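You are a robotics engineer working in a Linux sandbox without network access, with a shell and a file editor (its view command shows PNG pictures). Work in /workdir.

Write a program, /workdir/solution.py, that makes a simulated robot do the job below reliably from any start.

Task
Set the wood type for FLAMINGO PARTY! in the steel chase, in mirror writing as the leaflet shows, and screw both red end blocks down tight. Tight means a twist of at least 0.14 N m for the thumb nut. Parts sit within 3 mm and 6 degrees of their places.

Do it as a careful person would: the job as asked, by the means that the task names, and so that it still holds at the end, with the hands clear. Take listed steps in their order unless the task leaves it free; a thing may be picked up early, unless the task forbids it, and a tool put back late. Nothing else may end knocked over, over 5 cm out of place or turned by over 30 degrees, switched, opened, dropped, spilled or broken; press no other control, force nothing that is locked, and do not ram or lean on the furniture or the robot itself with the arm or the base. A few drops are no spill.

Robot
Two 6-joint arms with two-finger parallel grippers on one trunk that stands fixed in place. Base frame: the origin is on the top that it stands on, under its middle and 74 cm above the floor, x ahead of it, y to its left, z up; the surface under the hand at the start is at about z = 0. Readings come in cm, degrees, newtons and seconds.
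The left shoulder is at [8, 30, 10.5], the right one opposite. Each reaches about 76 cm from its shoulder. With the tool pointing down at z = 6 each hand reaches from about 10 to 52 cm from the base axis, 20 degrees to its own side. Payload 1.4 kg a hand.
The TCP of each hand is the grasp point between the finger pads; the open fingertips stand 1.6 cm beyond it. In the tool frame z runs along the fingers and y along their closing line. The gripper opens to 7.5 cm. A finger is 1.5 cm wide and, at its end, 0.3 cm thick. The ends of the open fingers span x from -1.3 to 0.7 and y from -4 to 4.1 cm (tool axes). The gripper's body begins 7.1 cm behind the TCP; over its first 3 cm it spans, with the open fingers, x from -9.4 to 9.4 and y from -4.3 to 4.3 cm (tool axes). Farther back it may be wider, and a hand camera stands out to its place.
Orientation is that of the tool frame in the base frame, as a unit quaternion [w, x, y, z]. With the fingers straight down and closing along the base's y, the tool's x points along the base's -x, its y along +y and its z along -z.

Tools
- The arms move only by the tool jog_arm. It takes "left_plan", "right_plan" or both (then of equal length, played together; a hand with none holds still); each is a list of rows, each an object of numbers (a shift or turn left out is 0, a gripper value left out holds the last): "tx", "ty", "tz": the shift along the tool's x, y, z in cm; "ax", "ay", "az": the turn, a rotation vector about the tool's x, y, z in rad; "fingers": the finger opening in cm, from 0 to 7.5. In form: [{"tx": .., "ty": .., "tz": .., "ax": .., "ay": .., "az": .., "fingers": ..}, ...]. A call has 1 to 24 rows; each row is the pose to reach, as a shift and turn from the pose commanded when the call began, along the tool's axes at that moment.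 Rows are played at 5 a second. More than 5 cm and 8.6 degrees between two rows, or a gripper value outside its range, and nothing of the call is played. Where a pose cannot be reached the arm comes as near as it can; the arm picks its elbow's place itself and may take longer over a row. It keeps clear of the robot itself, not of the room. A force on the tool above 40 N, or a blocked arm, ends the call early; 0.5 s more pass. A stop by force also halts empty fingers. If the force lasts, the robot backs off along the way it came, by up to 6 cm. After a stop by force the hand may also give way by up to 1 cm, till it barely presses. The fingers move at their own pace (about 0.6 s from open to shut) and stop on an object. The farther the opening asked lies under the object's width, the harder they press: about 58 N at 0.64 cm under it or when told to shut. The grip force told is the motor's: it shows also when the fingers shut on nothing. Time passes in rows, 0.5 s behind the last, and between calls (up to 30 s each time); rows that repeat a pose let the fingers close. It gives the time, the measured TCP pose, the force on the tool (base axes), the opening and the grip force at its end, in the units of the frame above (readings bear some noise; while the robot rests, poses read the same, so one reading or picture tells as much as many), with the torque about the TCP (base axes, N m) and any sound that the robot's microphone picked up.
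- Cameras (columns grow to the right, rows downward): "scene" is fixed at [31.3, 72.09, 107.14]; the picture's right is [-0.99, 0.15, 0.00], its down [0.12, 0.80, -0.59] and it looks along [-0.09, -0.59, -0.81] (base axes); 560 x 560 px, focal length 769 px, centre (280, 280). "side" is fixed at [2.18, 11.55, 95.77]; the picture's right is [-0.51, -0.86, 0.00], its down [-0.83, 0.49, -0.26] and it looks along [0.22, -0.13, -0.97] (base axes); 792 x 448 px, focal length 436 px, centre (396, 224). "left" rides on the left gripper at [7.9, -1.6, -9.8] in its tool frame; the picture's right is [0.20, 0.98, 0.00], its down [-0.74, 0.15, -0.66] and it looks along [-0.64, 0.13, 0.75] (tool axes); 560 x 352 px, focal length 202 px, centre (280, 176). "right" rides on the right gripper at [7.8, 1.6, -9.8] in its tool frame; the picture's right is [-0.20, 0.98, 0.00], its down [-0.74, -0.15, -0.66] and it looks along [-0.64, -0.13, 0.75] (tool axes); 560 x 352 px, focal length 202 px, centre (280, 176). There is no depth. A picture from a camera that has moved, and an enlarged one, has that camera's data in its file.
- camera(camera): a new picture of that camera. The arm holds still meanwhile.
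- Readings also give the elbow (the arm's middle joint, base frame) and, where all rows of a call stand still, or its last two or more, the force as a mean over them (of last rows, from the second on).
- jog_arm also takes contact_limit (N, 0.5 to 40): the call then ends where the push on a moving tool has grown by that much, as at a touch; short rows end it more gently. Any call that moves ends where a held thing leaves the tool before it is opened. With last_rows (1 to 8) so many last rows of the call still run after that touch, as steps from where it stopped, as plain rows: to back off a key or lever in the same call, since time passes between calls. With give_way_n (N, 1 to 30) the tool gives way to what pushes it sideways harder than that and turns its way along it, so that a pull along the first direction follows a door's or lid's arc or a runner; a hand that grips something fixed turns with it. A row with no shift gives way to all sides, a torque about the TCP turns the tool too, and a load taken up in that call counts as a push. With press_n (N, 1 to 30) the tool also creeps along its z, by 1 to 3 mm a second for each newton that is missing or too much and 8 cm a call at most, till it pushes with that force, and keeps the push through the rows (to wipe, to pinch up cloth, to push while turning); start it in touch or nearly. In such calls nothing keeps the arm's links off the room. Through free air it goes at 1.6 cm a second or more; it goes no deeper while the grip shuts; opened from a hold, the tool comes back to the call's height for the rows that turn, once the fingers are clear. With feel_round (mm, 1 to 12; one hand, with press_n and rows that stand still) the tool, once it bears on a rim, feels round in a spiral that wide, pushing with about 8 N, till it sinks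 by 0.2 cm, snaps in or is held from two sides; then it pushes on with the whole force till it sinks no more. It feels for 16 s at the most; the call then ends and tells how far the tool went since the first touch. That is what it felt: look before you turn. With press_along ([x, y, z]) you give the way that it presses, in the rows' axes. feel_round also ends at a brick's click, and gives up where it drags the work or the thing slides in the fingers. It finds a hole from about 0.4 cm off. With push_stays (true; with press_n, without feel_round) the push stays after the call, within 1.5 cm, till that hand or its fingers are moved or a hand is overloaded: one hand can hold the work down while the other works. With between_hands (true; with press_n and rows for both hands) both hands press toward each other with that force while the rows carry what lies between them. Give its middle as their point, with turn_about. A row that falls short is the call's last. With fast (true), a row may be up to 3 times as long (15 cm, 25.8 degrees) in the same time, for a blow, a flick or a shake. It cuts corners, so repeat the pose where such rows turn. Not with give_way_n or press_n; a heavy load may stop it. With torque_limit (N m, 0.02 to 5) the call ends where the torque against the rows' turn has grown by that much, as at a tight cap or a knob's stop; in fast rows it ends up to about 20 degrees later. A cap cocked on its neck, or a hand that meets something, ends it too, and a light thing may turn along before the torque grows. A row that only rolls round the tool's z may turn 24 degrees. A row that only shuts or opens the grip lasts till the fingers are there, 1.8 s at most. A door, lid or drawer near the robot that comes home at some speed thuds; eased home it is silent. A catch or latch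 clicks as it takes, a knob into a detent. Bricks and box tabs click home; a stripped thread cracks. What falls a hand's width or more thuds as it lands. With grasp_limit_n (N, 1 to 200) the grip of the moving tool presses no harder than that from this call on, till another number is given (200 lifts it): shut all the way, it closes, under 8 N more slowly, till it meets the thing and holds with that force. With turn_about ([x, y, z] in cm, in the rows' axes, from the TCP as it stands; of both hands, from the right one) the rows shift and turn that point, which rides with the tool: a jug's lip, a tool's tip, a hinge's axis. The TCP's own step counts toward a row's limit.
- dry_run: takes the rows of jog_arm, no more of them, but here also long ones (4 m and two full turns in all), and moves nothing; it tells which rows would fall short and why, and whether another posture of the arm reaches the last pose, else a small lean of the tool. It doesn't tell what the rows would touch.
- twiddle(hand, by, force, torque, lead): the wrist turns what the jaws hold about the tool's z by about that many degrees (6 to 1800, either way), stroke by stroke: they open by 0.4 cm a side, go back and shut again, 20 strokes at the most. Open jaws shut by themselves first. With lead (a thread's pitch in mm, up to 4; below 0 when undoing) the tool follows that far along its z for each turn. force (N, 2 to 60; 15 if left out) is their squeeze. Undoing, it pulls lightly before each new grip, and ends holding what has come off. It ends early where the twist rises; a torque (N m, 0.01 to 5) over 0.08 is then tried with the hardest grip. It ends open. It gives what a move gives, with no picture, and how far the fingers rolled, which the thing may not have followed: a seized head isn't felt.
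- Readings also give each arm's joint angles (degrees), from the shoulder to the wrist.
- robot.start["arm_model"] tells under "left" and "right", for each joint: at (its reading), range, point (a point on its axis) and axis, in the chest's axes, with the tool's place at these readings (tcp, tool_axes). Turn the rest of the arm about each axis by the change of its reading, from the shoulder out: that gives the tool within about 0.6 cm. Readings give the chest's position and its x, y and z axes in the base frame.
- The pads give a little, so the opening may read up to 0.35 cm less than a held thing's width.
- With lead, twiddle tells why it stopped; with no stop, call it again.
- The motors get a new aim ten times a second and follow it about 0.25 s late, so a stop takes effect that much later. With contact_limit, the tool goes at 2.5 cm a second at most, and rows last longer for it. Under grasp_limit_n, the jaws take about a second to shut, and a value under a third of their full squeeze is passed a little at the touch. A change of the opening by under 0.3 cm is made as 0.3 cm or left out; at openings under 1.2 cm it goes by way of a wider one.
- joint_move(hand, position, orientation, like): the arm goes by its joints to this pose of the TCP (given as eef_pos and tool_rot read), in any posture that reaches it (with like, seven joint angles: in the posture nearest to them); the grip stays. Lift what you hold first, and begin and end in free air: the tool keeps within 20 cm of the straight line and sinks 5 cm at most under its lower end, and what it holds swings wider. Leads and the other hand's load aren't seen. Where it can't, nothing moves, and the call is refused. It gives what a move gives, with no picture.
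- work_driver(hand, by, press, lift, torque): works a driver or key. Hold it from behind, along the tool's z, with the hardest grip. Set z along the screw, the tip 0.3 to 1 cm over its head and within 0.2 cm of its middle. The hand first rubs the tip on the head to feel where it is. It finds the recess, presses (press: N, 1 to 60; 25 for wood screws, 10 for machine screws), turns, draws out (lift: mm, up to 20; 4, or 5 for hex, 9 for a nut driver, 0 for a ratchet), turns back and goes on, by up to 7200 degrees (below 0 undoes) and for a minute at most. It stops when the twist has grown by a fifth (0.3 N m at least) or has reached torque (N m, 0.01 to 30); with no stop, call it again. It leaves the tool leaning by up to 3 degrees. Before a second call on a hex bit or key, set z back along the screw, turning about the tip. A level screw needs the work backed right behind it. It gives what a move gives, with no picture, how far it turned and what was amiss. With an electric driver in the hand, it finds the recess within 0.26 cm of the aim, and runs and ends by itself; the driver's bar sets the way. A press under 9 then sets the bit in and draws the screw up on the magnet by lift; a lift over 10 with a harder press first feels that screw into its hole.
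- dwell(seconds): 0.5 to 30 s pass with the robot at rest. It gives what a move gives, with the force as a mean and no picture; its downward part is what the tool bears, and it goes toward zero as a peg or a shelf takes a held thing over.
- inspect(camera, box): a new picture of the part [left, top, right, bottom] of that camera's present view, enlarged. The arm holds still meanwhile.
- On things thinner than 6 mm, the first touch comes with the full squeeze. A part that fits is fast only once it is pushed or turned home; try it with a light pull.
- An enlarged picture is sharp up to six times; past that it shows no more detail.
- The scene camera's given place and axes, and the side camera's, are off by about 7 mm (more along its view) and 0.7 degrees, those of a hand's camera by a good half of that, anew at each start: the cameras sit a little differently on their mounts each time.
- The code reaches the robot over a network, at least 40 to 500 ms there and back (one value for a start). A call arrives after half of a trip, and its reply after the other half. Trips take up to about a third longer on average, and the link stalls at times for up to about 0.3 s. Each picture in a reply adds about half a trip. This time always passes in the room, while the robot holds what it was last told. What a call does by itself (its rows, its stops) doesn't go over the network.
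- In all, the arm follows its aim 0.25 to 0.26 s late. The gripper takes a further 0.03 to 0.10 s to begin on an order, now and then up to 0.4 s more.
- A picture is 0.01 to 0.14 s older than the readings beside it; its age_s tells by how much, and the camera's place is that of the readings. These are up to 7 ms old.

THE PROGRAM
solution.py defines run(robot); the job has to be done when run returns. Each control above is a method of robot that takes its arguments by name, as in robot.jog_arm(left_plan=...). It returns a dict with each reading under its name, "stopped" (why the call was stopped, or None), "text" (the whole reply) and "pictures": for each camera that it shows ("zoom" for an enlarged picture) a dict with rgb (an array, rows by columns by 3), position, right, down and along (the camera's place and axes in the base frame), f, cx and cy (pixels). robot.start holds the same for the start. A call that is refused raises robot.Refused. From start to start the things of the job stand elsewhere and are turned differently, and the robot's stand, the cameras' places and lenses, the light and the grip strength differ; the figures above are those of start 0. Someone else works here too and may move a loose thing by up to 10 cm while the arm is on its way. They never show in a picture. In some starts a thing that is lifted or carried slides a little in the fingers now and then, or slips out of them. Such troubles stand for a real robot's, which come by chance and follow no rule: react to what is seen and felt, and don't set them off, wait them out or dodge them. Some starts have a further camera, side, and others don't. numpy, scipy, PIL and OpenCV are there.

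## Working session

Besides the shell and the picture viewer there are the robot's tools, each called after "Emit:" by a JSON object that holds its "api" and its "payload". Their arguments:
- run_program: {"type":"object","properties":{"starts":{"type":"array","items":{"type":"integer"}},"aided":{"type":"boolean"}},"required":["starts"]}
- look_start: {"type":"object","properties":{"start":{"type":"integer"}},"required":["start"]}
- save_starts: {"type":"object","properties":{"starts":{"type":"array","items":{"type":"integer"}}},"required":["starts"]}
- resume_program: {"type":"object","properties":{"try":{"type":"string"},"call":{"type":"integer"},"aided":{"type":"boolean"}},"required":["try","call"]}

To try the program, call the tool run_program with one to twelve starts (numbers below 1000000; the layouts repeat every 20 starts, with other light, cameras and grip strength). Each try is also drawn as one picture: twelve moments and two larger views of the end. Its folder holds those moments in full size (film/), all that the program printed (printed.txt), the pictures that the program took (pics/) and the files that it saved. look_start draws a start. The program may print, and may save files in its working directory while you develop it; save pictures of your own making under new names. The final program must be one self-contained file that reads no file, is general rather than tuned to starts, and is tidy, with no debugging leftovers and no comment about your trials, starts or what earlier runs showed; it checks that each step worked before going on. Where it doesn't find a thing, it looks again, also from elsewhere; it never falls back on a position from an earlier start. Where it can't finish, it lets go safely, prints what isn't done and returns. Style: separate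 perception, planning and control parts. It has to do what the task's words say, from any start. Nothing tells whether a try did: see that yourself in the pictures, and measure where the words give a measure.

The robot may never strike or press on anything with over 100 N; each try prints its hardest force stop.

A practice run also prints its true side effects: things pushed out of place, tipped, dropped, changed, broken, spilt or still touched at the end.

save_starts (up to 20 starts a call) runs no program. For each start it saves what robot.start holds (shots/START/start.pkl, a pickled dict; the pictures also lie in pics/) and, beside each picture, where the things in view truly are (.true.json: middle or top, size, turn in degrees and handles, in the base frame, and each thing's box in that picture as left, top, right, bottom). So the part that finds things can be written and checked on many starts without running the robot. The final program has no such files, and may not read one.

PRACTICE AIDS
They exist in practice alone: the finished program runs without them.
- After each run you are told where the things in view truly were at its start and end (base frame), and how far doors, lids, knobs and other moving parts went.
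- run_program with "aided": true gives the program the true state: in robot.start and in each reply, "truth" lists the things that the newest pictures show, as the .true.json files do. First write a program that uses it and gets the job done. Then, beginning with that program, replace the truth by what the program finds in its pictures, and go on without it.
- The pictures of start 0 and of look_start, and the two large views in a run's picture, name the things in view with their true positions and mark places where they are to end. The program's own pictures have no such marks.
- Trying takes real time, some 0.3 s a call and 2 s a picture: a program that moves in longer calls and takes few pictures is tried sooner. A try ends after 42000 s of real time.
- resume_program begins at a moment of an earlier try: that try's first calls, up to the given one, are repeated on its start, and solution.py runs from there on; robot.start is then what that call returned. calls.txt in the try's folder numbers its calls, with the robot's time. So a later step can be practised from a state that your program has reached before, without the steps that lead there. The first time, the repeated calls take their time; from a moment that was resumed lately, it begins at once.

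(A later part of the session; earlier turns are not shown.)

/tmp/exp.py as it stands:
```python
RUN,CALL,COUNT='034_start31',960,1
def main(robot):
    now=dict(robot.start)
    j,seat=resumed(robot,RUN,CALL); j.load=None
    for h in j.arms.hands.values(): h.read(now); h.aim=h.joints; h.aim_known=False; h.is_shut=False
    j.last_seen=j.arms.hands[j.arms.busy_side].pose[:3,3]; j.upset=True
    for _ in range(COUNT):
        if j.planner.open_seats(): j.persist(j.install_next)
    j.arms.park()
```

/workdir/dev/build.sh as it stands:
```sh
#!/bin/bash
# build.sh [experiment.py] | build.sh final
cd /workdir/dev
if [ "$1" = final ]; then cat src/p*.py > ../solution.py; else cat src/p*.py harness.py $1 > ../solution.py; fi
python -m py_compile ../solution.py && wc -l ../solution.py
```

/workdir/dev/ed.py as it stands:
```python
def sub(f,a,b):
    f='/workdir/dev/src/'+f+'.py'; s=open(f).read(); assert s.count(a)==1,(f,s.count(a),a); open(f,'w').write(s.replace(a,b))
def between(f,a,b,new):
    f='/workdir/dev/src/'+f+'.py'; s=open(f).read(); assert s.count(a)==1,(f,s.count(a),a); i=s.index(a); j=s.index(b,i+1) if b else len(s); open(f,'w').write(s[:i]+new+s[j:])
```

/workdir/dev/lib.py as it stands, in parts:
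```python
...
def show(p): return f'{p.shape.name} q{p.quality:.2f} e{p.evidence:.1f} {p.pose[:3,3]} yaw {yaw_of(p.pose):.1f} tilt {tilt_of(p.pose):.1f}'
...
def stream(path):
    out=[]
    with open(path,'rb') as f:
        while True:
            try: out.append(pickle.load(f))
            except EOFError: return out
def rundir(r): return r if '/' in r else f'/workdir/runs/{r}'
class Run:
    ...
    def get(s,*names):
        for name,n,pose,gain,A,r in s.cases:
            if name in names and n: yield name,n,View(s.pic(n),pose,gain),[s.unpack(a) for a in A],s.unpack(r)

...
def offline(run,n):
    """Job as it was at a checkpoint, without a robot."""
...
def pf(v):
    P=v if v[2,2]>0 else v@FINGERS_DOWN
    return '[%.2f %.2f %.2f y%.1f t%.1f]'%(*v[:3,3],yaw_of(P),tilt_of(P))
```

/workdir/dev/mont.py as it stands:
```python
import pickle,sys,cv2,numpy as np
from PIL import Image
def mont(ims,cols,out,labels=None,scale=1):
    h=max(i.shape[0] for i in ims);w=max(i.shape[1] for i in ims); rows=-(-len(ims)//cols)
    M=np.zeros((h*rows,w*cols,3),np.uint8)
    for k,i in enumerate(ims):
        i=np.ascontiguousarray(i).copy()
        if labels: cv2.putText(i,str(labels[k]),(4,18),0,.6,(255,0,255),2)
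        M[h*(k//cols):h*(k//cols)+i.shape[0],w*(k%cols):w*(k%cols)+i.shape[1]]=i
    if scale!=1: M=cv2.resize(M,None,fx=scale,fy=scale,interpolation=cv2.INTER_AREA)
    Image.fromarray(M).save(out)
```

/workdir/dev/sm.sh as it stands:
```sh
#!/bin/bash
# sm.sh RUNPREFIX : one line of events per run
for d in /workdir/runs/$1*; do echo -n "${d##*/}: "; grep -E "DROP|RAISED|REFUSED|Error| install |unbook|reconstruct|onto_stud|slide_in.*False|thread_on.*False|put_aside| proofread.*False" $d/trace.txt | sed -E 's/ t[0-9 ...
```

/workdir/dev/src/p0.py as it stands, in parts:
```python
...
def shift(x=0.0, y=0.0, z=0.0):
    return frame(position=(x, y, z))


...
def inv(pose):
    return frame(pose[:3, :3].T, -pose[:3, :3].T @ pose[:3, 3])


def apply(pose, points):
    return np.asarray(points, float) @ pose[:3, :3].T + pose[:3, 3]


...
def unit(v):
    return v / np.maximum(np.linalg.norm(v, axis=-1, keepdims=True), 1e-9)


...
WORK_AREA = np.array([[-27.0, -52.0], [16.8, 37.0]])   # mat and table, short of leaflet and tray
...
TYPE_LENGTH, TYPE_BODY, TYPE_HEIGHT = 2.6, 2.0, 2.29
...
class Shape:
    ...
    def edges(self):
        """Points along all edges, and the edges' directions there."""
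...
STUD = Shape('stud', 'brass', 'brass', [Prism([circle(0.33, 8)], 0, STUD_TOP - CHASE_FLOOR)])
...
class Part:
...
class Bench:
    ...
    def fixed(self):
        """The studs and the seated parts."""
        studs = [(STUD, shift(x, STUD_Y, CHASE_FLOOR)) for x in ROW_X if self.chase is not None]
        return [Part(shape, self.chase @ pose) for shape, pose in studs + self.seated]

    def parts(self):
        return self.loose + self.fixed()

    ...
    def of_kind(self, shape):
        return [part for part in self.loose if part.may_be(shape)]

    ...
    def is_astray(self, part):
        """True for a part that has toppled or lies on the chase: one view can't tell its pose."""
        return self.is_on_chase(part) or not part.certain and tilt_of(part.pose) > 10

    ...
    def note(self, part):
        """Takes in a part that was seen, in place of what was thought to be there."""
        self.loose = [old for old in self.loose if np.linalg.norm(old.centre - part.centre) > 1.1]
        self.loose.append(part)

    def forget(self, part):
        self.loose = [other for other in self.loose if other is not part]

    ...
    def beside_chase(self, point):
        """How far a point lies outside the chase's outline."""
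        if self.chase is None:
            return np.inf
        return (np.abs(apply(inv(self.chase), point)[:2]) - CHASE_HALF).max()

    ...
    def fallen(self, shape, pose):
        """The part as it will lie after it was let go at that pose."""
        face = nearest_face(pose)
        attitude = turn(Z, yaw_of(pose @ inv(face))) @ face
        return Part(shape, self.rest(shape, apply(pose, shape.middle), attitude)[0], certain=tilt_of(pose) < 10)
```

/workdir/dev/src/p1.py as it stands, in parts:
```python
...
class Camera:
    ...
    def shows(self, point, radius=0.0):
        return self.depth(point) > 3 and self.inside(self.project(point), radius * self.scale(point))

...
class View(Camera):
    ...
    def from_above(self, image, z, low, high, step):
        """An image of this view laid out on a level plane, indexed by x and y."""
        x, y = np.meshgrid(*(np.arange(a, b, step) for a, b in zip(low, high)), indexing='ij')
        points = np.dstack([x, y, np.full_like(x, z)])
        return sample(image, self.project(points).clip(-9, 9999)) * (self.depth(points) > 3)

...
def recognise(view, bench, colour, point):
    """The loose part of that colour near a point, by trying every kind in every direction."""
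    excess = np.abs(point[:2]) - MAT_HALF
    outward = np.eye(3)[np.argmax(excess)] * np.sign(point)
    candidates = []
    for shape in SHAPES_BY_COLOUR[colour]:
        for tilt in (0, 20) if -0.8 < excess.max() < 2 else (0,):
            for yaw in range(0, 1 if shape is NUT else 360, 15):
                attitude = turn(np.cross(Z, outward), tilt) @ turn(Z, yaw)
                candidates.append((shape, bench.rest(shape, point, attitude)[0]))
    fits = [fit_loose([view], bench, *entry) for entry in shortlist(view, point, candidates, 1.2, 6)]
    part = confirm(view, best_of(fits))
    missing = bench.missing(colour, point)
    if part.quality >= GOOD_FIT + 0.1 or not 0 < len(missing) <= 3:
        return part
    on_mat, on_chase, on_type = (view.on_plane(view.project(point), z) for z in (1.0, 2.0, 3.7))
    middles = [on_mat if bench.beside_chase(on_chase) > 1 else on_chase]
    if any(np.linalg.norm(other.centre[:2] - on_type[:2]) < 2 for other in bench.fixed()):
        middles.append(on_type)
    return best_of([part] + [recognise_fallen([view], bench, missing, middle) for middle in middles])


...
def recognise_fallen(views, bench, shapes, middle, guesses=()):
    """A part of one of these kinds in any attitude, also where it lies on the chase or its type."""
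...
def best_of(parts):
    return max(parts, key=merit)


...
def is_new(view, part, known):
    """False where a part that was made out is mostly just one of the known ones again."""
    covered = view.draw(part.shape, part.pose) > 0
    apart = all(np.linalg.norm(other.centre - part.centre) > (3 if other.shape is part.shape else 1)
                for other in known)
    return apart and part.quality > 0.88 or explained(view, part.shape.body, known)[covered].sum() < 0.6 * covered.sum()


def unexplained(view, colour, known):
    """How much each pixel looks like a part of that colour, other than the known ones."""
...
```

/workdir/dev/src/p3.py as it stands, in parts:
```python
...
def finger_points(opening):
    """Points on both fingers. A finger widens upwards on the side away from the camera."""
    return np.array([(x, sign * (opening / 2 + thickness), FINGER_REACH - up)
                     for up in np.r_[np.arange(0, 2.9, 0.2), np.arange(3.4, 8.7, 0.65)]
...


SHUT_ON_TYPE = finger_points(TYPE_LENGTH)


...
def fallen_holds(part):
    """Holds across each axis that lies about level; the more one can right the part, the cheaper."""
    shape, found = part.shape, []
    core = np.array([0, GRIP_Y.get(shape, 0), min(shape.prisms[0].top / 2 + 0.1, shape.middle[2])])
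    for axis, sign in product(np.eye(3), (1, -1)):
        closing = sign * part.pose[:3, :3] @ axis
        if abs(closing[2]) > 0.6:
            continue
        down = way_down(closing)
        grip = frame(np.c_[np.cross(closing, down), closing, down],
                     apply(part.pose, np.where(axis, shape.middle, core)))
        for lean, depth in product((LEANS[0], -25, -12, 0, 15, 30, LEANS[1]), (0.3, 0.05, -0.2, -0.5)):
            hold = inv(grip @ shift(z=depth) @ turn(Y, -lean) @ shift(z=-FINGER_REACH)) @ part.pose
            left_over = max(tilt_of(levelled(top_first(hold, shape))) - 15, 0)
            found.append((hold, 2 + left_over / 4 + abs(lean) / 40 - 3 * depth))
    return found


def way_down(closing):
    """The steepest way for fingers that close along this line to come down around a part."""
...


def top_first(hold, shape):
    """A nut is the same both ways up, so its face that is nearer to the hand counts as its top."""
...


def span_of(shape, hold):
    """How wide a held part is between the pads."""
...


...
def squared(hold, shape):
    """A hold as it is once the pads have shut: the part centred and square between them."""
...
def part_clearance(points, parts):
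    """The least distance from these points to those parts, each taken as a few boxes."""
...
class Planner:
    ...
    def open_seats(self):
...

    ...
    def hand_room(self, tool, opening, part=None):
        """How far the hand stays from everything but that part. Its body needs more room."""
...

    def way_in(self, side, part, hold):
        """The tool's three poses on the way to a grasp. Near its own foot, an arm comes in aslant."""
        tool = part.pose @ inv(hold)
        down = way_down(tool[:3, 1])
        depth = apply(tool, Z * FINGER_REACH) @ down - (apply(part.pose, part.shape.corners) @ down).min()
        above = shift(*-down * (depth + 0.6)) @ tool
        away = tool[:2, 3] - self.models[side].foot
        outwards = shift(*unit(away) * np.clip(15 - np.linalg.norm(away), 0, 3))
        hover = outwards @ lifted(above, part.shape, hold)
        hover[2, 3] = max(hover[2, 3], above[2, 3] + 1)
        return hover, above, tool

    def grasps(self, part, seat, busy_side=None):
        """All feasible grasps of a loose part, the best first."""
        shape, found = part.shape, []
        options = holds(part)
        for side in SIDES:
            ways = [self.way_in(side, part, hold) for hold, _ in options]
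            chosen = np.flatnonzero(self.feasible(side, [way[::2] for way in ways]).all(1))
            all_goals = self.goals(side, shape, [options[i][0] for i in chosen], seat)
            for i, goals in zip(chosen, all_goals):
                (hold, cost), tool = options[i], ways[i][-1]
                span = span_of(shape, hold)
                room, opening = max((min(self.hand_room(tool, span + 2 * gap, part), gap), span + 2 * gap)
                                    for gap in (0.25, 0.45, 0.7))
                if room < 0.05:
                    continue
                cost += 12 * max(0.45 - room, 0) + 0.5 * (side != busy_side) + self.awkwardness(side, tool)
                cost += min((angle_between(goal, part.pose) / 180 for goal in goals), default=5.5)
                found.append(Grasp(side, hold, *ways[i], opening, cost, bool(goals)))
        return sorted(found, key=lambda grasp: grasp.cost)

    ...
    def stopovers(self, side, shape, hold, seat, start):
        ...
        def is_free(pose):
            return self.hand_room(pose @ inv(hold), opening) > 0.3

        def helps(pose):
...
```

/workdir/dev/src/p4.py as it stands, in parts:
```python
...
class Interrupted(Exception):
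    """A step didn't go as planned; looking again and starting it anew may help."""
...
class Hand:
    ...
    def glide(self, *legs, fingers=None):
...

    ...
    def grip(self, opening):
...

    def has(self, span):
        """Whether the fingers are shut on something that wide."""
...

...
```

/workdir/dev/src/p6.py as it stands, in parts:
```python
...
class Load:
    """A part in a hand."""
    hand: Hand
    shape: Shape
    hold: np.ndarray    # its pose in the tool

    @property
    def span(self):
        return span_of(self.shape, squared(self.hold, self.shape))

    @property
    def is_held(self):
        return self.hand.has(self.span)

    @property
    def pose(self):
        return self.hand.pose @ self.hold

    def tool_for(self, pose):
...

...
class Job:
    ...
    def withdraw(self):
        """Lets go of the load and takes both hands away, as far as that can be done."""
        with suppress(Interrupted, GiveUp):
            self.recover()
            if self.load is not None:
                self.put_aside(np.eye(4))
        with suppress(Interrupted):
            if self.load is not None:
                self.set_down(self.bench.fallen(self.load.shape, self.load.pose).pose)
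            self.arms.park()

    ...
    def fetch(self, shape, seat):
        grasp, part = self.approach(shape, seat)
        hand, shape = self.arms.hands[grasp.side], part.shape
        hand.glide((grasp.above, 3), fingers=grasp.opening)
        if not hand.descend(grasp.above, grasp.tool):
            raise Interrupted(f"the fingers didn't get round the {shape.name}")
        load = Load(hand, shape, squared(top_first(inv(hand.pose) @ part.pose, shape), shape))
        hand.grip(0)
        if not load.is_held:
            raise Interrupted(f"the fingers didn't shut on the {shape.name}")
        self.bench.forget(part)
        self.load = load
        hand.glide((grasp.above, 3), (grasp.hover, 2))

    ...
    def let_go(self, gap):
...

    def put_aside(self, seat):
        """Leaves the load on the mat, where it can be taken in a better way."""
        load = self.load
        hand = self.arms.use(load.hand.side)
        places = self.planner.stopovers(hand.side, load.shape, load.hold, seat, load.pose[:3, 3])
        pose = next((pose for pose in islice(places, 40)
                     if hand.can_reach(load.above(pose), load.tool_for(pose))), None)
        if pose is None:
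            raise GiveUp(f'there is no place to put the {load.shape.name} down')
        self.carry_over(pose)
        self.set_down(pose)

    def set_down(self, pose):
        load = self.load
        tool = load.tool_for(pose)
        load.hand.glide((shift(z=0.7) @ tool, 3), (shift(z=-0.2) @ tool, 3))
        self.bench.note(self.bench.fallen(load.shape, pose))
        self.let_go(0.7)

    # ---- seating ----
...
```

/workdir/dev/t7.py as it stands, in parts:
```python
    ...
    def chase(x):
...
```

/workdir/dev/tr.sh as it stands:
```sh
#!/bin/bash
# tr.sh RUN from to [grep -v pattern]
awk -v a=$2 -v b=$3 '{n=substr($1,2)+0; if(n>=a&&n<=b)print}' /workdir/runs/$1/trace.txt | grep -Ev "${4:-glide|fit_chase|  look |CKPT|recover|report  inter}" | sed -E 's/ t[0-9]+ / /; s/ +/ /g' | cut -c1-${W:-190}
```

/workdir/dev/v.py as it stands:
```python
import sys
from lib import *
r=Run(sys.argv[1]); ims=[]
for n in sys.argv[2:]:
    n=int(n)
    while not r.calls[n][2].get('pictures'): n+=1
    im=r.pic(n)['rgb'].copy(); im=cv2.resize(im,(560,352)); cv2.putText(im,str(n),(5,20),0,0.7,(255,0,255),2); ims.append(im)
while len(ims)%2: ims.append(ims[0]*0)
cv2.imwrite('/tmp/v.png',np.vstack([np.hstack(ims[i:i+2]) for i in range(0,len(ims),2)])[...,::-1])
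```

```bash
cd /workdir/dev; cat > t73.py <<'E'
from lib import *
def peak(v,b):
    step=.25
    plan=v.from_above(unexplained(v,'wood',b.parts()),1.2,WORK_AREA[0]-2,WORK_AREA[1]+2,step); plan=cv2.GaussianBlur(plan,(0,0),.8/step)
    peaks=np.argwhere((plan==cv2.dilate(plan,np.ones((9,9))))&(plan>.03))
    return max([plan[tuple(p)] for p in peaks if b.beside_chase(np.r_[WORK_AREA[0]-2+step*p,1])<0],default=0)
R=Run('037_start32'); b=[c for c in R.get('recognise') if c[1]==801][0][3][0]
print([(n,round(float(peak(v,b)),2)) for _,n,v,A,res in R.get('fit_chase') if 780<n<830])
for r in ('039_start113','039_start115','039_start117','039_start111'):
    R=Run(r); ids={n:A[0] for _,n,v,A,res in R.get('identify')}; o=[]
    for _,n,v,A,res in R.get('fit_chase'):
        b=next((ids[k] for k in range(n+1,n+5) if k in ids),None)
        if b and b.seated and v.shows(b.chase[:3,3]): o.append(round(float(peak(v,b)),2))
    print(r,o)
E
python t73.py
```

```text
[(783, 0.22), (791, 0.13), (794, 0.0), (797, 0.13), (800, 0.28), (804, 0.0), (808, 0.2), (811, 0.0), (816, 0.03), (819, 0.32), (823, 0.0), (826, 0.3)]
039_start113 [0.05, 0.18, 0.37, 0.0, 0.0, 0.21, 0.18, 0.15, 0.14, 0.0, 0.36, 0.11, 0.04]
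039_start115 [0.0, 0.18, 0.0, 0.0, 0.23, 0.19, 0.17, 0.2, 0.18, 0.0, 0.28, 0.0, 0.18, 0.1]
039_start117 [0.0, 0.41, 0.0, 0.17, 0.0, 0.0, 0.15, 0.12, 0.1, 0.19, 0.16, 0.0, 0.27, 0.0, 0.19, 0.04, 0.13, 0.04, 0.22, 0.19]
039_start111 [0.37, 0.19, 0.46, 0.07, 0.0, 0.29, 0.18, 0.19, 0.0, 0.41, 0.19, 0.33, 0.0, 0.24, 0.06, 0.0, 0.0]
```

```bash
cd /workdir/dev; W=170 ./tr.sh 037_start26 515 582 'fit_chase|glide|look' | head -40;  python v.py 037_start26 519 528 573 581
```

```text
#515 choose_grasp G [2.70 1.85 0.42 y0.0 t0.0] -> (G(right c8.9 d0 o4.0 [4.94 -7.17 3.75 y91.8 t45.0]) <!? q0.96 [4.89 -4.93 2.93 y-179.5 t89.4]>)
#519 identify -> <!? q0.90 [4.90 -4.91 2.92 y1.8 t89.9]>
#522 grip right 0 w 2.52 [4.93 -7.22 3.78 y91.5 t44.8]
#523 fetch G [2.70 1.85 0.42 y0.0 t0.0] -> None
#524 grip right 0 w 2.52 [4.90 -7.22 6.12 y91.6 t44.8]
#525 recover -> None
#530 fit_held -> <! q0.73 [4.33 -6.12 3.57 y-151.4 t5.7]>
#533 grip right 4.00 w 4.00 [4.35 -6.40 4.84 y-60.1 t43.1]
#534 put_aside [2.70 1.85 0.42 y0.0 t0.0] -> None
#538 recognise -> <I? q0.85 [5.22 -5.42 0.00 y31.6 t0.1]>
#544 recognise -> <balloon q0.94 [-9.49 22.09 -0.00 y-0.5 t0.0]>
#550 recognise -> <O q0.92 [-2.48 24.07 -0.00 y-0.4 t0.1]>
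#550 recognise -> <flamingo q0.94 [-2.48 29.67 -0.00 y-0.3 t0.1]>
#551 recognise -> <! q0.95 [5.45 -4.95 0.00 y-152.1 t0.1]>
#552 recognise -> <Y q0.95 [-9.50 29.67 -0.00 y-0.2 t0.1]>
#552 recognise -> <R q0.92 [-2.48 18.47 -0.00 y-0.5 t0.1]>
#552 recognise -> <balloon q0.93 [-9.49 24.07 -0.00 y-0.6 t0.1]>
#552 recognise -> <A q0.92 [4.53 24.08 -0.00 y-0.4 t0.2]>
#553 recognise -> <P q0.91 [-9.49 18.46 -0.00 y-0.7 t0.1]>
#554 recognise -> <T q0.93 [-9.49 -14.55 -0.00 y-0.2 t0.1]>
#555 recognise -> <N? q0.67 [-2.73 2.28 1.12 y-0.3 t1.0]>
#556 recognise -> <end block q0.90 [6.00 4.98 -0.01 y-0.1 t0.1]>
#557 recognise -> <end block q0.89 [6.00 12.98 -0.00 y-0.2 t0.1]>
#558 recognise -> <thumb nut q0.99 [9.51 19.39 -0.00 y0.1 t0.0]>
#558 recognise -> <thumb nut q0.99 [9.90 1.28 -0.00 y1.8 t0.0]>
#563 recognise -> <A q0.92 [4.52 22.08 -0.00 y-0.2 t0.3]>
#564 recognise -> <R q0.91 [-2.51 16.47 0.01 y0.1 t0.1]>
#565 recognise -> <G? q0.92 [4.88 -6.16 2.29 y-86.9 t0.0]>
#566 recognise -> <thumb nut q0.99 [9.50 17.38 -0.00 y-2.5 t0.0]>
#566 find G [ 4.03 -5.73 2.45] -> None
#566 CKPT fetch G
#581 reconstruct -> <G? q0.68 [4.68 -6.15 2.27 y-175.0 t0.2]>
#581 choose_grasp RAISED Interrupted('no hand can take the G')
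#581 recover -> None
```

View /tmp/v.png

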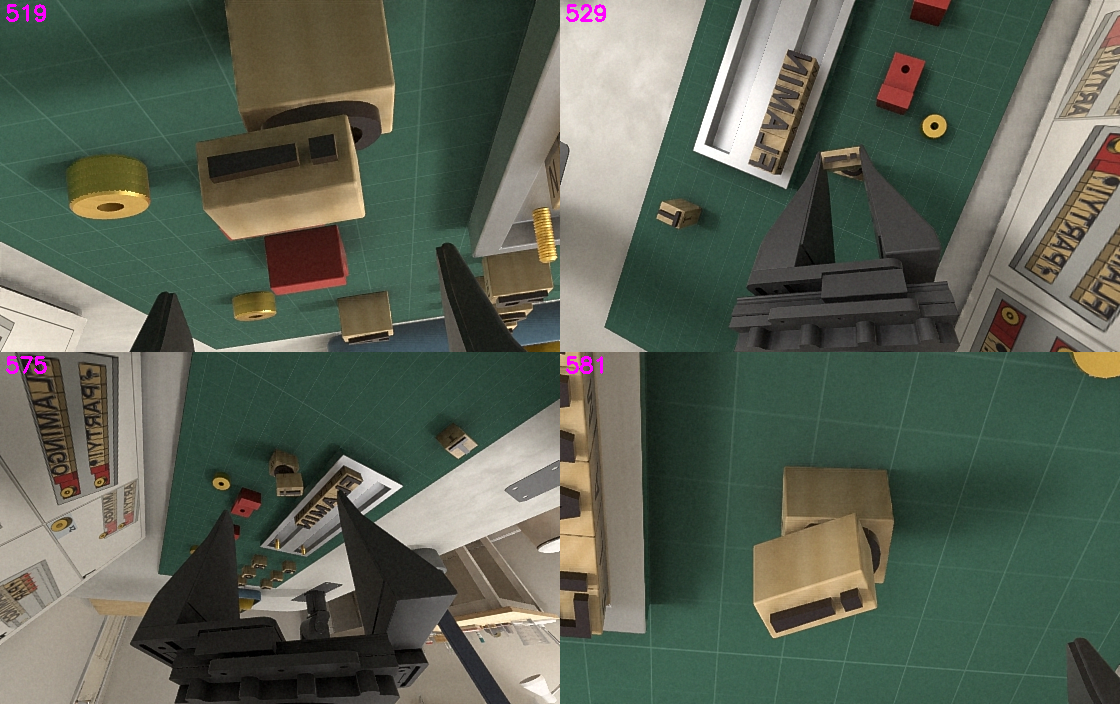

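```bash
cd /workdir/dev; W=170 ./tr.sh 037_start26 538 563 'fit_chase|glide|recognise' | head; python - <<'E'
from ed import *
sub('p1',"""    return best_of([part] + [recognise_fallen([view], bench, missing, middle) for middle in middles])
""","""    fallen = [recognise_fallen([view], bench, missing, middle) for middle in middles]
    return best_of(fallen + [part] * bool(is_new(view, part, bench.fixed())))
""")
sub('p3',"""        closing = sign * part.pose[:3, :3] @ axis
        if abs(closing[2]) > 0.6:
            continue
        down = way_down(closing)
""","""        closing = sign * part.pose[:3, :3] @ axis
        if not (0.25 < abs(closing[2]) < 0.85 if by_edges else abs(closing[2]) < 0.6):
            continue
        closing = unit(closing * (1, 1, not by_edges))
        down = way_down(closing)
""")
sub('p3',"""    for axis, sign in product(np.eye(3), (1, -1)):
        closing = sign""","""    for axis, sign, by_edges in product(np.eye(3), (1, -1), (False, True)):
        closing = sign""")
sub('p3',"""2 + left_over / 4 + abs(lean) / 40 - 3 * depth))""","""2 + (25 if by_edges else left_over / 4) + abs(lean) / 40 - 3 * depth))""")
sub('p3','''    """Holds across each axis that lies about level; the more one can right the part, the cheaper."""
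''','''    """Holds across each axis that lies about level; the more one can right the part, the cheaper.

    As a last resort, level fingers take a part that leans on something by its edges.
    """
''')
sub('p3',"""    def way_in(self""",'''    def straddles(self, tool, part=None):
        """Whether something other than that part and the studs would lie between the fingers."""
        others = [other for other in self.bench.parts() if other is not part and other.shape is not STUD]
        return part_clearance(apply(tool, BETWEEN_FINGERS), others) < 0.1

    def way_in(self''')
sub('p3',"""SHUT_ON_TYPE = finger_points(TYPE_LENGTH)
""","""SHUT_ON_TYPE, BETWEEN_FINGERS = finger_points(TYPE_LENGTH), finger_points(0)
""")
sub('p3',"""                cost += min((angle_between""","""                cost += 10 * self.straddles(tool, part)
                cost += min((angle_between""")
sub('p3',"""            return self.hand_room(pose @ inv(hold), opening) > 0.3
""","""            return self.hand_room(pose @ inv(hold), opening) > 0.3 and not self.straddles(pose @ inv(hold))
""")
sub('p6',"""    hold: np.ndarray    # its pose in the tool

    @property
    def span(self):
        return span_of(self.shape, squared(self.hold, self.shape))
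""","""    hold: np.ndarray    # its pose in the tool
    span: float         # its width between the pads
""")
sub('p6',"""        load = Load(hand, shape, squared(top_first(inv(hand.pose) @ part.pose, shape), shape))
        hand.grip(0)
        if not load.is_held:
            raise Interrupted(f"the fingers didn't shut on the {shape.name}")
        self.bench.forget(part)
        self.load = load
""","""        as_it_lay = top_first(inv(hand.pose) @ part.pose, shape)
        hand.grip(0)
        hold = squared(as_it_lay, shape)
        if hand.has(span_of(shape, hold)):
            self.load = Load(hand, shape, hold, span_of(shape, hold))
        elif self.bench.is_astray(part) and span_of(shape, hold) < hand.width < span_of(shape, as_it_lay):
            self.load = Load(hand, shape, as_it_lay, hand.width)
        else:
            raise Interrupted(f"the fingers didn't shut on the {shape.name}")
        self.bench.forget(part)
""")
sub('p6',"""                self.set_down(self.bench.fallen(self.load.shape, self.load.pose).pose)
""","""                self.lower(self.bench.fallen(self.load.shape, self.load.pose).pose)
                self.let_go(0.7)
""")
sub('p6',"""        self.set_down(pose)

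    def set_down(self, pose):
        load = self.load
        tool = load.tool_for(pose)
        load.hand.glide((shift(z=0.7) @ tool, 3), (shift(z=-0.2) @ tool, 3))
        self.bench.note(self.bench.fallen(load.shape, pose))
        self.let_go(0.7)
""",'''        if not self.lower(pose):
            self.bench.note(Part(load.shape, pose, quality=0, certain=False))
            raise Interrupted(f'something lies where the {load.shape.name} was to go')
        self.bench.note(self.bench.fallen(load.shape, pose))
        self.let_go(0.7)

    def lower(self, pose):
        """Sets the load down at a pose. False if it meets something well above that."""
        hand, tool = self.load.hand, self.load.tool_for(pose)
        hand.glide((shift(z=0.7) @ tool, 3), (shift(z=-0.2) @ tool, 3))
        return hand.pose[2, 3] < tool[2, 3] + 0.85
''')
E
grep -n "Load(\|'load'" harness.py lib.py e*.py; cat res.sh e11.py e7.py; grep -n "CKPT" /workdir/runs/037_start2[67]/trace.txt /workdir/runs/037_start32/trace.txt | awk -F'#' '{split($2,a," "); if ((a[1]>345&&a[1]<400&&$1~/26/)||(a[1]>600&&a[1]<650&&$1~/27/)||(a[1]>760&&$1~/32/)) print}'
```

```text
#538 look_at [ 4.03 -5.73 2.45] -> True
#543 look left V1 [-9.30 22.05 11.55 y-31.3 t0.5]
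#544 look_at [-9.5 22.17 1.15] -> True
#547 look left V1 [-0.98 1.55 11.53 y-48.6 t29.8]
#547 look_at [ 5.22 -5.43 1.15] -> True
#549 look scene V1
#562 look left V1 [4.72 22.08 11.52 y-20.0 t0.3]
harness.py:112:    l=d['load']; j.load=l and Load(j.arms.hands[l[0]],_SH[l[1]],l[2])
lib.py:54:    l=d['load']; j.load=l and Load(j.arms.hands[l[0]],SH[l[1]],l[2])
#!/bin/bash
# res.sh RUN CALL COUNT [exp]
(echo "RUN,CALL,COUNT='$1',$2,$3"; cat ${4:-e6.py}) > /tmp/exp.py; ./build.sh /tmp/exp.py
def main(robot):
    now=dict(robot.start)
    j,seat=resumed(robot,RUN,CALL); j.load=None
    for h in j.arms.hands.values(): h.read(now); h.aim=h.joints; h.aim_known=False; h.is_shut=False
    j.last_seen=j.arms.hands[j.arms.busy_side].pose[:3,3]; j.upset=True
    for _ in range(COUNT):
        if j.planner.open_seats(): j.persist(j.install_next)
    j.arms.park()
def with_drops(chance,seed):
    rng=np.random.default_rng(seed); carry=Job.carry_over; dropped={}
    def carry_over(j,pose):
        load=j.load; hand=load.hand; key=len(j.bench.seated); goal=load.above(pose)
        if dropped.get(key,0)<1 and distance(hand.pose,goal)>5 and rng.random()<chance:
            dropped[key]=dropped.get(key,0)+1
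            end=hand.model.joints_for([goal])[0][0]; share=rng.uniform(0.35,1.0); more=min(share+5/distance(hand.pose,goal),1)
            a,b=(hand.model.tool(hand.joints+s*(end-hand.joints)) for s in (share,more)); a[2,3]=b[2,3]=goal[2,3]
            hand.travel(a); LOG('DROP',load.shape,load.pose); hand.glide((b,2),fingers=load.span+1.2)
            raise Interrupted('dropped')
        return carry(j,pose)
    Job.carry_over=carry_over
def main(robot):
    with_drops(0.45,int(abs(robot.start['left_eef_pos'][0])*100)+7); _run0(robot)
/workdir/runs/037_start26/trace.txt:468:#346 t475 CKPT fetch G
/workdir/runs/037_start26/trace.txt:490:#362 t494 CKPT fetch G
/workdir/runs/037_start26/trace.txt:511:#383 t537 CKPT bring_to_seat [2.70 1.85 0.42 y0.0 t0.0]
/workdir/runs/037_start26/trace.txt:525:#393 t550 CKPT fetch G
/workdir/runs/037_start26/trace.txt:537:#399 t554 CKPT fetch G
/workdir/runs/037_start27/trace.txt:761:#604 t1070 CKPT fetch R
/workdir/runs/037_start27/trace.txt:773:#615 t1093 CKPT bring_to_seat [-2.70 -2.68 0.42 y0.0 t0.0]
/workdir/runs/037_start27/trace.txt:787:#624 t1103 CKPT fetch R
/workdir/runs/037_start27/trace.txt:808:#647 t1153 CKPT fetch R
/workdir/runs/037_start32/trace.txt:919:#766 t1214 CKPT fetch T
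/workdir/runs/037_start32/trace.txt:930:#774 t1230 CKPT bring_to_seat [-2.70 -0.84 0.42 y0.0 t0.0]
```

```bash
cd /workdir/dev; sed -i 's/Load(j.arms.hands\[l\[0\]\],_SH\[l\[1\]\],l\[2\])/Load(j.arms.hands[l[0]],_SH[l[1]],l[2],span_of(_SH[l[1]],squared(l[2],_SH[l[1]])))/' harness.py; sed -i 's/Load(j.arms.hands\[l\[0\]\],SH\[l\[1\]\],l\[2\])/Load(j.arms.hands[l[0]],SH[l[1]],l[2],span_of(SH[l[1]],squared(l[2],SH[l[1]])))/' lib.py
cat > t74.py <<'E'
from lib import *
import multiprocessing as mp
def work(r):
    out=[]; N=0
    for k,d in stream(rundir(r)+'/ckpt.pkl'):
        if d['load']: continue
        j,seat=offline(r,k); shape=j.planner.open_seats()[0][0]
        for part in j.bench.of_kind(shape)[:1]:
            a=j.planner.grasps(part,seat,j.arms.busy_side); N+=1
            if not a: continue
            old=min(a,key=lambda g:g.cost-10*j.planner.straddles(g.tool,part))
            if j.planner.straddles(old.tool,part): out.append(f'{r} {k} {show(part)} old {pf(old.tool)} c{old.cost-10:.1f} d{old.direct} new {pf(a[0].tool)} c{a[0].cost:.1f} d{a[0].direct}')
    return [f'{r} {N}']+out
if __name__=='__main__':
    with mp.Pool(2) as P:
        for o in P.map(work,['039_start109','039_start110','039_start112','039_start118','037_start26','037_start32','037_start24']): print('\n'.join(o))
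E
time python t74.py; ./res.sh 037_start27 624 1
```

```text
039_start109 24
039_start110 24
039_start112 23
039_start118 24
037_start26 24
037_start26 362 G q0.97 e7.5 [  4.5  -21.17   1.  ] yaw -2.5 tilt 90.1 old [4.59 -19.04 1.92 y87.6 t40.0] c8.7 dFalse new [4.58 -19.27 2.08 y-92.4 t30.0] c9.9 dFalse
037_start26 435 G q0.88 e6.6 [ 4.05 -6.19  2.29] yaw -16.3 tilt 179.9 old [2.92 -6.14 2.02 y-2.6 t45.0] c29.9 dFalse new [2.92 -6.14 2.02 y-2.6 t45.0] c39.9 dFalse
037_start26 470 G q0.84 e6.5 [ 4.45 -6.53  3.56] yaw -123.4 tilt 170.2 old [3.50 -6.35 3.31 y-11.6 t45.2] c31.9 dFalse new [3.48 -6.42 4.11 y-11.6 t45.2] c33.2 dFalse
037_start32 24
037_start24 39
2690 ../solution.py
real	0m54.467s
user	1m26.922s
sys	0m0.501s
```

Emit:
{"api": "resume_program", "payload": {"try": "037_start27", "call": 624}}

```text
start 27: the program ran to its end; ended at 1307 s after 109 calls; force stops 0; side effects: none; picture: runs/040_start27/film.png
truly, at the start (base frame, cm): type chase middle [31.9, -9.1, 1.7], turned -90.0 degrees; letter block middle [26.2, -30.0, 1.8], turned 20.0 degrees; letter block middle [34.3, -25.8, 1.8], turned -90.0 degrees; letter block middle [41.4, 12.8, 1.8], turned -90.0 degrees; letter block middle [34.3, -31.4, 1.8], turned -90.0 degrees; letter block middle [41.4, 7.2, 1.8], turned -90.0 degrees; letter block middle [34.3, -37.0, 1.8], turned -90.0 degrees; letter block middle [41.3, -31.4, 1.8], turned -90.0 degrees; letter block middle [34.4, 12.8, 1.8], turned -90.0 degrees; flamingo block middle [34.4, 18.4, 1.8], turned -90.0 degrees; letter block middle [27.4, 7.3, 1.8], turned -90.0 degrees; letter block middle [18.1, -42.6, 1.2], turned 28.0 degrees; letter block middle [34.4, 7.2, 1.8], turned -90.0 degrees; letter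 block middle [27.3, -25.7, 1.8], turned -90.0 degrees; letter block middle [27.4, 18.5, 1.8], turned -90.0 degrees; exclamation block middle [41.3, -25.8, 1.8], turned -90.0 degrees
truly, at the end (base frame, cm): type chase middle [31.8, -9.1, 1.7], turned -90.0 degrees; letter block middle [34.4, -17.7, 2.2], turned -90.0 degrees; letter block middle [34.4, -16.1, 2.2], turned -90.0 degrees; letter block middle [34.4, -14.4, 2.2], turned -90.0 degrees; letter block middle [34.5, -12.3, 2.2], turned -90.0 degrees; letter block middle [34.5, -10.7, 2.2], turned -90.0 degrees; letter block middle [34.4, -9.2, 2.2], turned -90.0 degrees; letter block middle [34.5, -7.3, 2.2], turned -90.0 degrees; letter block middle [34.5, -5.4, 2.2], turned -90.0 degrees; flamingo block middle [29.0, -17.5, 2.2], turned -90.0 degrees; letter block middle [29.0, -15.6, 2.2], turned -90.0 degrees; letter block middle [29.0, -13.7, 2.2], turned -90.0 degrees; letter block middle [29.1, -11.8, 2.2], turned -90.0 degrees; letter block middle [27.3, -25.8, 1.8], turned -90.0 degrees; letter block middle [27.4, 18.4, 1.8], turned -90.0 degrees; exclamation block middle [41.3, -25.8, 1.8], turned -90.0 degrees
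calls 109 t 1306.5 cpu 23
```

```bash
cd /workdir/dev; W=130 ./sm.sh 040; ./res.sh 037_start32 774 1 e11.py
```

```text
040_start27: #19 R:R? q0.88 t89 #27 R regrasp aside #65 R:R? q0.93 t89 #73 R regrasp aside [R] 
2693 ../solution.py
```

Emit:
{"api": "resume_program", "payload": {"try": "037_start32", "call": 780}}

```text
start 32: the program ran to its end; ended at 1334 s after 61 calls; force stops 0; side effects: none; picture: runs/041_start32/film.png
truly, at the start (base frame, cm): type chase middle [30.8, -4.3, 1.7], turned -91.0 degrees; letter block middle [26.1, -26.6, 1.8], turned -91.0 degrees; letter block middle [33.1, -21.0, 1.8], turned -91.0 degrees; letter block middle [40.6, 17.5, 1.8], turned -91.0 degrees; letter block middle [33.1, -26.6, 1.8], turned -91.0 degrees; letter block middle [49.3, 4.7, 1.8], turned 153.0 degrees; letter block middle [33.0, -32.2, 1.8], turned -91.0 degrees; letter block middle [40.1, -26.7, 1.8], turned -91.0 degrees; letter block middle [33.6, 17.6, 1.8], turned -91.0 degrees; flamingo block middle [33.7, 23.2, 1.8], turned -91.0 degrees; letter block middle [26.5, 12.0, 1.8], turned -91.0 degrees; letter block middle [27.7, -35.3, 1.8], turned -128.0 degrees; letter block middle [33.5, 12.0, 1.8], turned -91.0 degrees; letter block middle [26.1, -21.0, 1.8], turned -91.0 degrees; letter block middle [26.7, 23.2, 1.8], turned -91.0 degrees; exclamation block middle [40.1, -21.1, 1.8], turned -91.0 degrees
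truly, at the end (base frame, cm): type chase middle [30.8, -4.4, 1.7], turned -91.0 degrees; letter block middle [33.3, -13.0, 2.2], turned -91.0 degrees; letter block middle [33.3, -11.4, 2.2], turned -91.0 degrees; letter block middle [28.0, -9.0, 2.2], turned -91.0 degrees; letter block middle [33.4, -7.6, 2.2], turned -91.0 degrees; letter block middle [33.5, -6.0, 2.2], turned 89.0 degrees; letter block middle [33.4, -4.5, 2.2], turned -91.0 degrees; letter block middle [33.4, -2.6, 2.2], turned -91.0 degrees; letter block middle [33.5, -0.6, 2.2], turned -91.0 degrees; flamingo block middle [27.9, -12.7, 2.2], turned -91.0 degrees; letter block middle [28.0, -10.8, 2.2], turned -91.0 degrees; letter block middle [33.4, -9.6, 2.2], turned -91.0 degrees; letter block middle [28.0, -7.0, 2.2], turned -91.0 degrees; letter block middle [28.0, -5.2, 2.2], turned -91.0 degrees; letter block middle [26.6, 23.2, 1.8], turned -91.0 degrees; exclamation block middle [40.1, -21.1, 1.8], turned -91.0 degrees
calls 61 t 1333.6 cpu 14
```

```bash
cd /workdir/dev; W=130 ./sm.sh 041; ./res.sh 037_start26 393 1
```

```text
041_start32: #39 R:T? q0.92 t0 [T] 
2690 ../solution.py
```

Emit:
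{"api": "resume_program", "payload": {"try": "037_start26", "call": 393}}

```text
start 26: the program ran to its end; ended at 870 s after 168 calls; force stops 0; side effects: none; picture: runs/042_start26/film.png
truly, at the start (base frame, cm): type chase middle [31.2, -4.3, 1.7], turned -90.0 degrees; letter block middle [26.7, -26.6, 1.8], turned -90.0 degrees; letter block middle [33.3, -19.9, 1.8], turned -99.0 degrees; letter block middle [40.7, 17.6, 1.8], turned -90.0 degrees; letter block middle [33.7, -26.6, 1.8], turned -90.0 degrees; letter block middle [48.0, 6.3, 1.8], turned 163.0 degrees; letter block middle [33.7, -32.2, 1.8], turned -90.0 degrees; letter block middle [40.7, -26.6, 1.8], turned -90.0 degrees; letter block middle [33.7, 17.6, 1.8], turned -90.0 degrees; flamingo block middle [33.7, 23.2, 1.8], turned -90.0 degrees; letter block middle [26.7, 12.0, 1.8], turned -90.0 degrees; letter block middle [25.9, -38.8, 1.5], turned 174.0 degrees; letter block middle [33.7, 12.0, 1.8], turned -90.0 degrees; letter block middle [26.7, -21.0, 1.8], turned -90.0 degrees; letter block middle [26.7, 23.2, 1.8], turned -90.0 degrees; exclamation block middle [40.7, -21.0, 1.8], turned -90.0 degrees
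truly, at the end (base frame, cm): type chase middle [31.2, -4.3, 1.7], turned -90.0 degrees; letter block middle [33.8, -12.9, 2.2], turned -90.0 degrees; letter block middle [33.8, -11.4, 2.2], turned -90.0 degrees; letter block middle [40.7, 17.6, 1.8], turned -90.0 degrees; letter block middle [33.8, -7.6, 2.2], turned -90.0 degrees; letter block middle [33.8, -5.9, 2.2], turned -90.0 degrees; letter block middle [33.8, -4.4, 2.2], turned -90.0 degrees; letter block middle [33.8, -2.6, 2.2], turned -90.0 degrees; letter block middle [33.7, 17.6, 1.8], turned -90.0 degrees; flamingo block middle [33.7, 23.2, 1.8], turned -90.0 degrees; letter block middle [26.7, 12.0, 1.8], turned -90.0 degrees; letter block middle [33.8, -9.6, 2.2], turned -90.0 degrees; letter block middle [33.7, 12.0, 1.8], turned -90.0 degrees; letter block middle [26.7, -21.0, 1.8], turned -90.0 degrees; letter block middle [26.7, 23.2, 1.8], turned -90.0 degrees; exclamation block middle [40.2, -16.7, 1.8], turned 90.0 degrees
calls 168 t 870.2 cpu 97
```

```bash
cd /workdir/dev; W=130 ./sm.sh 042
```

```text
042_start26: #6 G needs another grasp #19 R:G? q0.83 t1 #23 G needs another grasp #37 R:G? q0.82 t17 #42 G needs another grasp #55 R:balloon? q0.85 t0 #68 R:G? q0.80 t76 #72 G isnt where it was #90 R:G? q0.84 t0 #97 fingers didnt shut on G #112 R:!? q0.96 t89 #130 something lies where ! was to go aside [G] 
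```

```bash
cd /workdir/dev; W=170 ./tr.sh 037_start32 150 220 'fit_chase|look|recover|CKPT|find' | grep -v "glide.* 1[01]\.[0-9][0-9] y\|glide.* 8\.[0-9][0-9] y" | head -40; grep -n "left the tool" /workdir/runs/037_start24/trace.txt | cut -c1-100
```

```text
#151 reconstruct -> <A? q0.94 [-1.85 -11.52 1.02 y-179.1 t89.7]>
#154 choose_grasp A [2.70 -5.23 0.42 y0.0 t0.0] -> (G(left c1.7 d1 o4.0 [4.55 22.63 2.80 y-90.4 t20.2]) <A q0.93 [4.53 22.07 -0.00 y-0.4 t0.2]>)
#156 glide left [4.55 22.63 6.31 y-90.4 t20.2] err [-0.11 0.14 0.02] [ 0.2 -0. 0.1] F [-1.2 -0.4 0.2] w 4.51
#158 recognise -> <flamingo q0.95 [2.11 25.05 0.01 y2.9 t0.1]>
#159 identify -> <A q0.94 [4.50 22.06 0.01 y-0.1 t0.2]>
#160 glide left [4.51 22.61 4.40 y-90.0 t20.1] err [-0.13 -0.06 -0.09] [0. 0.4 0. ] F [-0.3 0.2 -0.1] w 4.00
#161 glide left [4.51 22.61 2.81 y-90.0 t20.1] err [0.01 0.04 0.05] [-0. 0.3 0.1] F [ 0.4 -0.5 0.6] w 4.00
#162 grip left 0 w 2.48 [4.51 22.64 2.57 y-90.0 t20.1]
#163 glide left [4.51 22.61 6.31 y-90.0 t20.1] err [ 0.09 0.04 -0.15] [0.1 0. 0. ] F [-0.6 0.1 -1.4] w 2.48
#163 fetch A [2.70 -5.23 0.42 y0.0 t0.0] -> None
#165 ! jog_arm stopped in row 4 (left hand): the held thing left the tool; the commanded pose is now the measured one {}
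#165 travel RAISED Interrupted('the left arm was stopped: stopped in row 4 (left hand): the held thing left the tool; the commanded pose is now the measured one')
#166 grip left 0 w 0.00 [4.05 10.71 6.53 y-90.3 t19.5]
#167 grip left 0.90 w 1.00 [4.05 10.71 6.53 y-90.3 t19.5]
#171 recognise -> <A? q0.97 [5.07 18.42 1.00 y176.8 t89.8]>
#186 reconstruct -> <A? q0.93 [-1.85 -11.52 1.01 y-179.3 t89.7]>
#202 reconstruct -> <A? q0.90 [5.07 18.45 0.98 y-2.7 t89.8]>
#203 choose_grasp A [2.70 -5.23 0.42 y0.0 t0.0] -> (G(left c9.0 d0 o4.0 [5.17 20.68 1.82 y-92.6 t45.0]) <A? q0.90 [5.07 18.45 0.98 y-2.7 t89.8]>)
#205 glide left [5.16 20.68 5.34 y-92.6 t45.0] err [-0.03 0.07 -0.07] [0.5 0.1 0. ] F [ 1.2 0.7 -0.2] w 4.48
#207 identify -> <A? q0.85 [5.07 18.43 0.98 y177.4 t90.0]>
#208 glide left [5.17 20.66 3.71 y-92.7 t45.0] err [-0.17 0.04 0.11] [ 0. -0.1 0. ] F [0.2 0.1 1. ] w 4.00
#209 glide left [5.17 20.66 3.71 y-92.7 t45.0] err [-0.16 0. -0.13] [-0. 0.4 -0.1] F [-1.5 -0.7 0.3] w 4.00
#210 glide left [5.17 20.66 3.71 y-92.7 t45.0] err [ 0.25 -0. 0.11] [-0. -0.2 0.2] F [ 1.9 0.5 -0.4] w 4.00
#211 glide left [5.17 20.66 3.71 y-92.7 t45.0] err [-0.02 -0.03 -0.12] [ 0. 0. -0.] F [ 1. -0.7 0.2] w 4.00
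#212 glide left [5.17 20.66 1.81 y-92.7 t45.0] err [-0.11 0.07 -0.04] [ 0.1 0.1 -0.1] F [ 0. 1.2 -0.1] w 4.00
#213 grip left 0 w 2.51 [5.02 20.71 1.67 y-92.6 t44.9]
#214 glide left [5.17 20.66 5.33 y-92.7 t45.0] err [ 0.07 -0.03 -0.16] [ 0. -0.1 -0.2] F [-0.7 0.2 -0.6] w 2.51
#214 fetch A [2.70 -5.23 0.42 y0.0 t0.0] -> None
#214 bring_to_seat RAISED Interrupted("the A doesn't go into its place as it is held")
#215 grip left 0 w 2.51 [5.24 20.63 5.18 y-92.9 t45.0]
#216 glide left [5.24 20.63 6.18 y-92.9 t45.0] err [ 0.04 -0.02 -0.2 ] [ 0. 0.2 -0.1] F [ 0. 0.2 -0.7] w 2.51
#218 ! jog_arm stopped in row 22 (left hand): the held thing left the tool; the commanded pose is now the measured one {}
#218 travel RAISED Interrupted('the left arm was stopped: stopped in row 22 (left hand): the held thing left the tool; the commanded pose is now the measured one')
#219 grip left 0 w 0.00 [5.17 16.66 6.68 y59.6 t41.1]
#220 grip left 0.90 w 1.00 [5.17 16.65 6.68 y59.6 t41.1]
659:#495 t624   ! jog_arm stopped in row 21 (right hand): the held thing left the tool; the commande
660:#495 t624 travel RAISED Interrupted('the right arm was stopped: stopped in row 21 (right hand): 
752:#572 t734   ! jog_arm stopped in row 4 (left hand): the held thing left the tool; the commanded 
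753:#572 t734 travel RAISED Interrupted('the left arm was stopped: stopped in row 4 (left hand): the
806:#622 t798   ! jog_arm stopped in row 13 (left hand): the held thing left the tool; the commanded
807:#622 t798 travel RAISED Interrupted('the left arm was stopped: stopped in row 13 (left hand): th
846:#661 t865   ! jog_arm stopped in row 8 (left hand): the held thing left the tool; the commanded 
847:#661 t865 travel RAISED Interrupted('the left arm was stopped: stopped in row 8 (left hand): the
```

```bash
cd /workdir/dev; for r in "492 497" "569 574" "616 624" "655 663"; do W=150 ./tr.sh 037_start24 $r 'fit_chase|look|recover|CKPT|find|RAISED|grip.*0.90' ; echo; done; grep -c "left the tool; the commanded pose is now the measured one {" /workdir/runs/0{29,30,37,39}_*/trace.txt | sed 's#/workdir/runs/##; s#/trace.txt##' | tr '\n' ' '
```

```text
#492 grip right 0 w 2.49 [-11.08 -29.98 5.02 y29.6 t39.2]
#493 glide right [-11.08 -29.98 6.52 y29.6 t39.2] err [ 0.26 0.01 -0.35] [ 0.3 -0.6 0.2] F [ 1.6 -0.1 0.2] w 2.49
#495 ! jog_arm stopped in row 21 (right hand): the held thing left the tool; the commanded pose is now the measured one {}
#496 grip right 0 w 0.00 [-3.75 -17.15 5.61 y90.7 t44.5]

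#569 grip left 0 w 2.50 [-2.60 17.05 2.69 y-89.7 t19.9]
#570 glide left [-2.50 17.01 6.31 y-89.8 t20.0] err [-0.06 0.05 -0.1 ] [ 0.1 0. -0.1] F [ 0.4 0.6 -0.8] w 2.50
#570 fetch R [-2.70 -2.68 0.42 y0.0 t0.0] -> None
#572 ! jog_arm stopped in row 4 (left hand): the held thing left the tool; the commanded pose is now the measured one {}
#573 grip left 0 w 0.00 [-4.08 5.92 6.65 y-90.3 t19.4]

#616 glide left [-2.59 14.96 1.76 y-90.1 t45.0] err [-0.01 0.01 -0.09] [ 0.1 0.2 -0. ] F [0.1 1.5 1.3] w 3.98
#617 grip left 0 w 2.50 [-2.49 15.04 1.61 y-90.0 t45.0]
#618 glide left [-2.59 14.96 5.29 y-90.1 t45.0] err [-0.1 -0.01 -0.14] [ 0.1 0.1 -0.2] F [-0.7 0.8 -1.1] w 2.50
#618 fetch R [-2.70 -2.68 0.42 y0.0 t0.0] -> None
#619 grip left 0 w 2.50 [-2.69 14.96 5.14 y-90.1 t44.9]
#620 glide left [-2.69 14.96 6.64 y-90.1 t44.9] err [-0.1 0.09 -0.04] [-0. 0. 0.] F [0.1 0.6 0.2] w 2.50
#622 ! jog_arm stopped in row 13 (left hand): the held thing left the tool; the commanded pose is now the measured one {}
#623 grip left 0 w 0.00 [-7.81 17.15 5.81 y-117.1 t3.9]

#655 glide left [-4.51 16.88 2.22 y43.9 t40.0] err [-0.06 0. 0. ] [-0. -0.1 0. ] F [ 0.8 -1.3 0.5] w 3.27
#656 grip left 0 w 1.78 [-4.57 16.96 2.20 y44.0 t39.9]
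#657 glide left [-4.50 16.88 5.73 y43.9 t40.0] err [ 0.04 -0.06 -0.06] [ 0. 0.1 -0.1] F [-0.6 0.3 0.1] w 1.78
#657 fetch R [-2.70 -2.68 0.42 y0.0 t0.0] -> None
#658 grip left 0 w 1.78 [-4.47 16.81 5.67 y43.8 t40.0]
#659 glide left [-4.47 16.81 6.17 y43.8 t40.0] err [ 0.05 -0. -0.05] [-0.1 -0.2 -0. ] F [-0.3 -1.3 0. ] w 1.78
#661 ! jog_arm stopped in row 8 (left hand): the held thing left the tool; the commanded pose is now the measured one {}
#662 grip left 0 w 0.00 [-7.90 17.22 5.99 y21.0 t10.4]

029_start16:0 029_start17:0 029_start19:0 029_start24:1 029_start26:2 029_start33:0 030_start20:0 030_start22:0 030_start25:0 030_start27:0 030_start29:0 030_start31:0 030_start32:0 030_start38:0 037_start19:1 037_start24:4 037_start26:1 037_start27:0 037_start32:2 037_start33:0 039_start109:0 039_start110:0 039_start111:0 039_start112:1 039_start113:0 039_start114:0 039_start115:0 039_start116:1 039_start117:0 039_start118:1 039_start119:1 
```

```bash
cd /workdir/dev; cp -r src src_bak10; ./build.sh e7.py
```

```text
2698 ../solution.py
```

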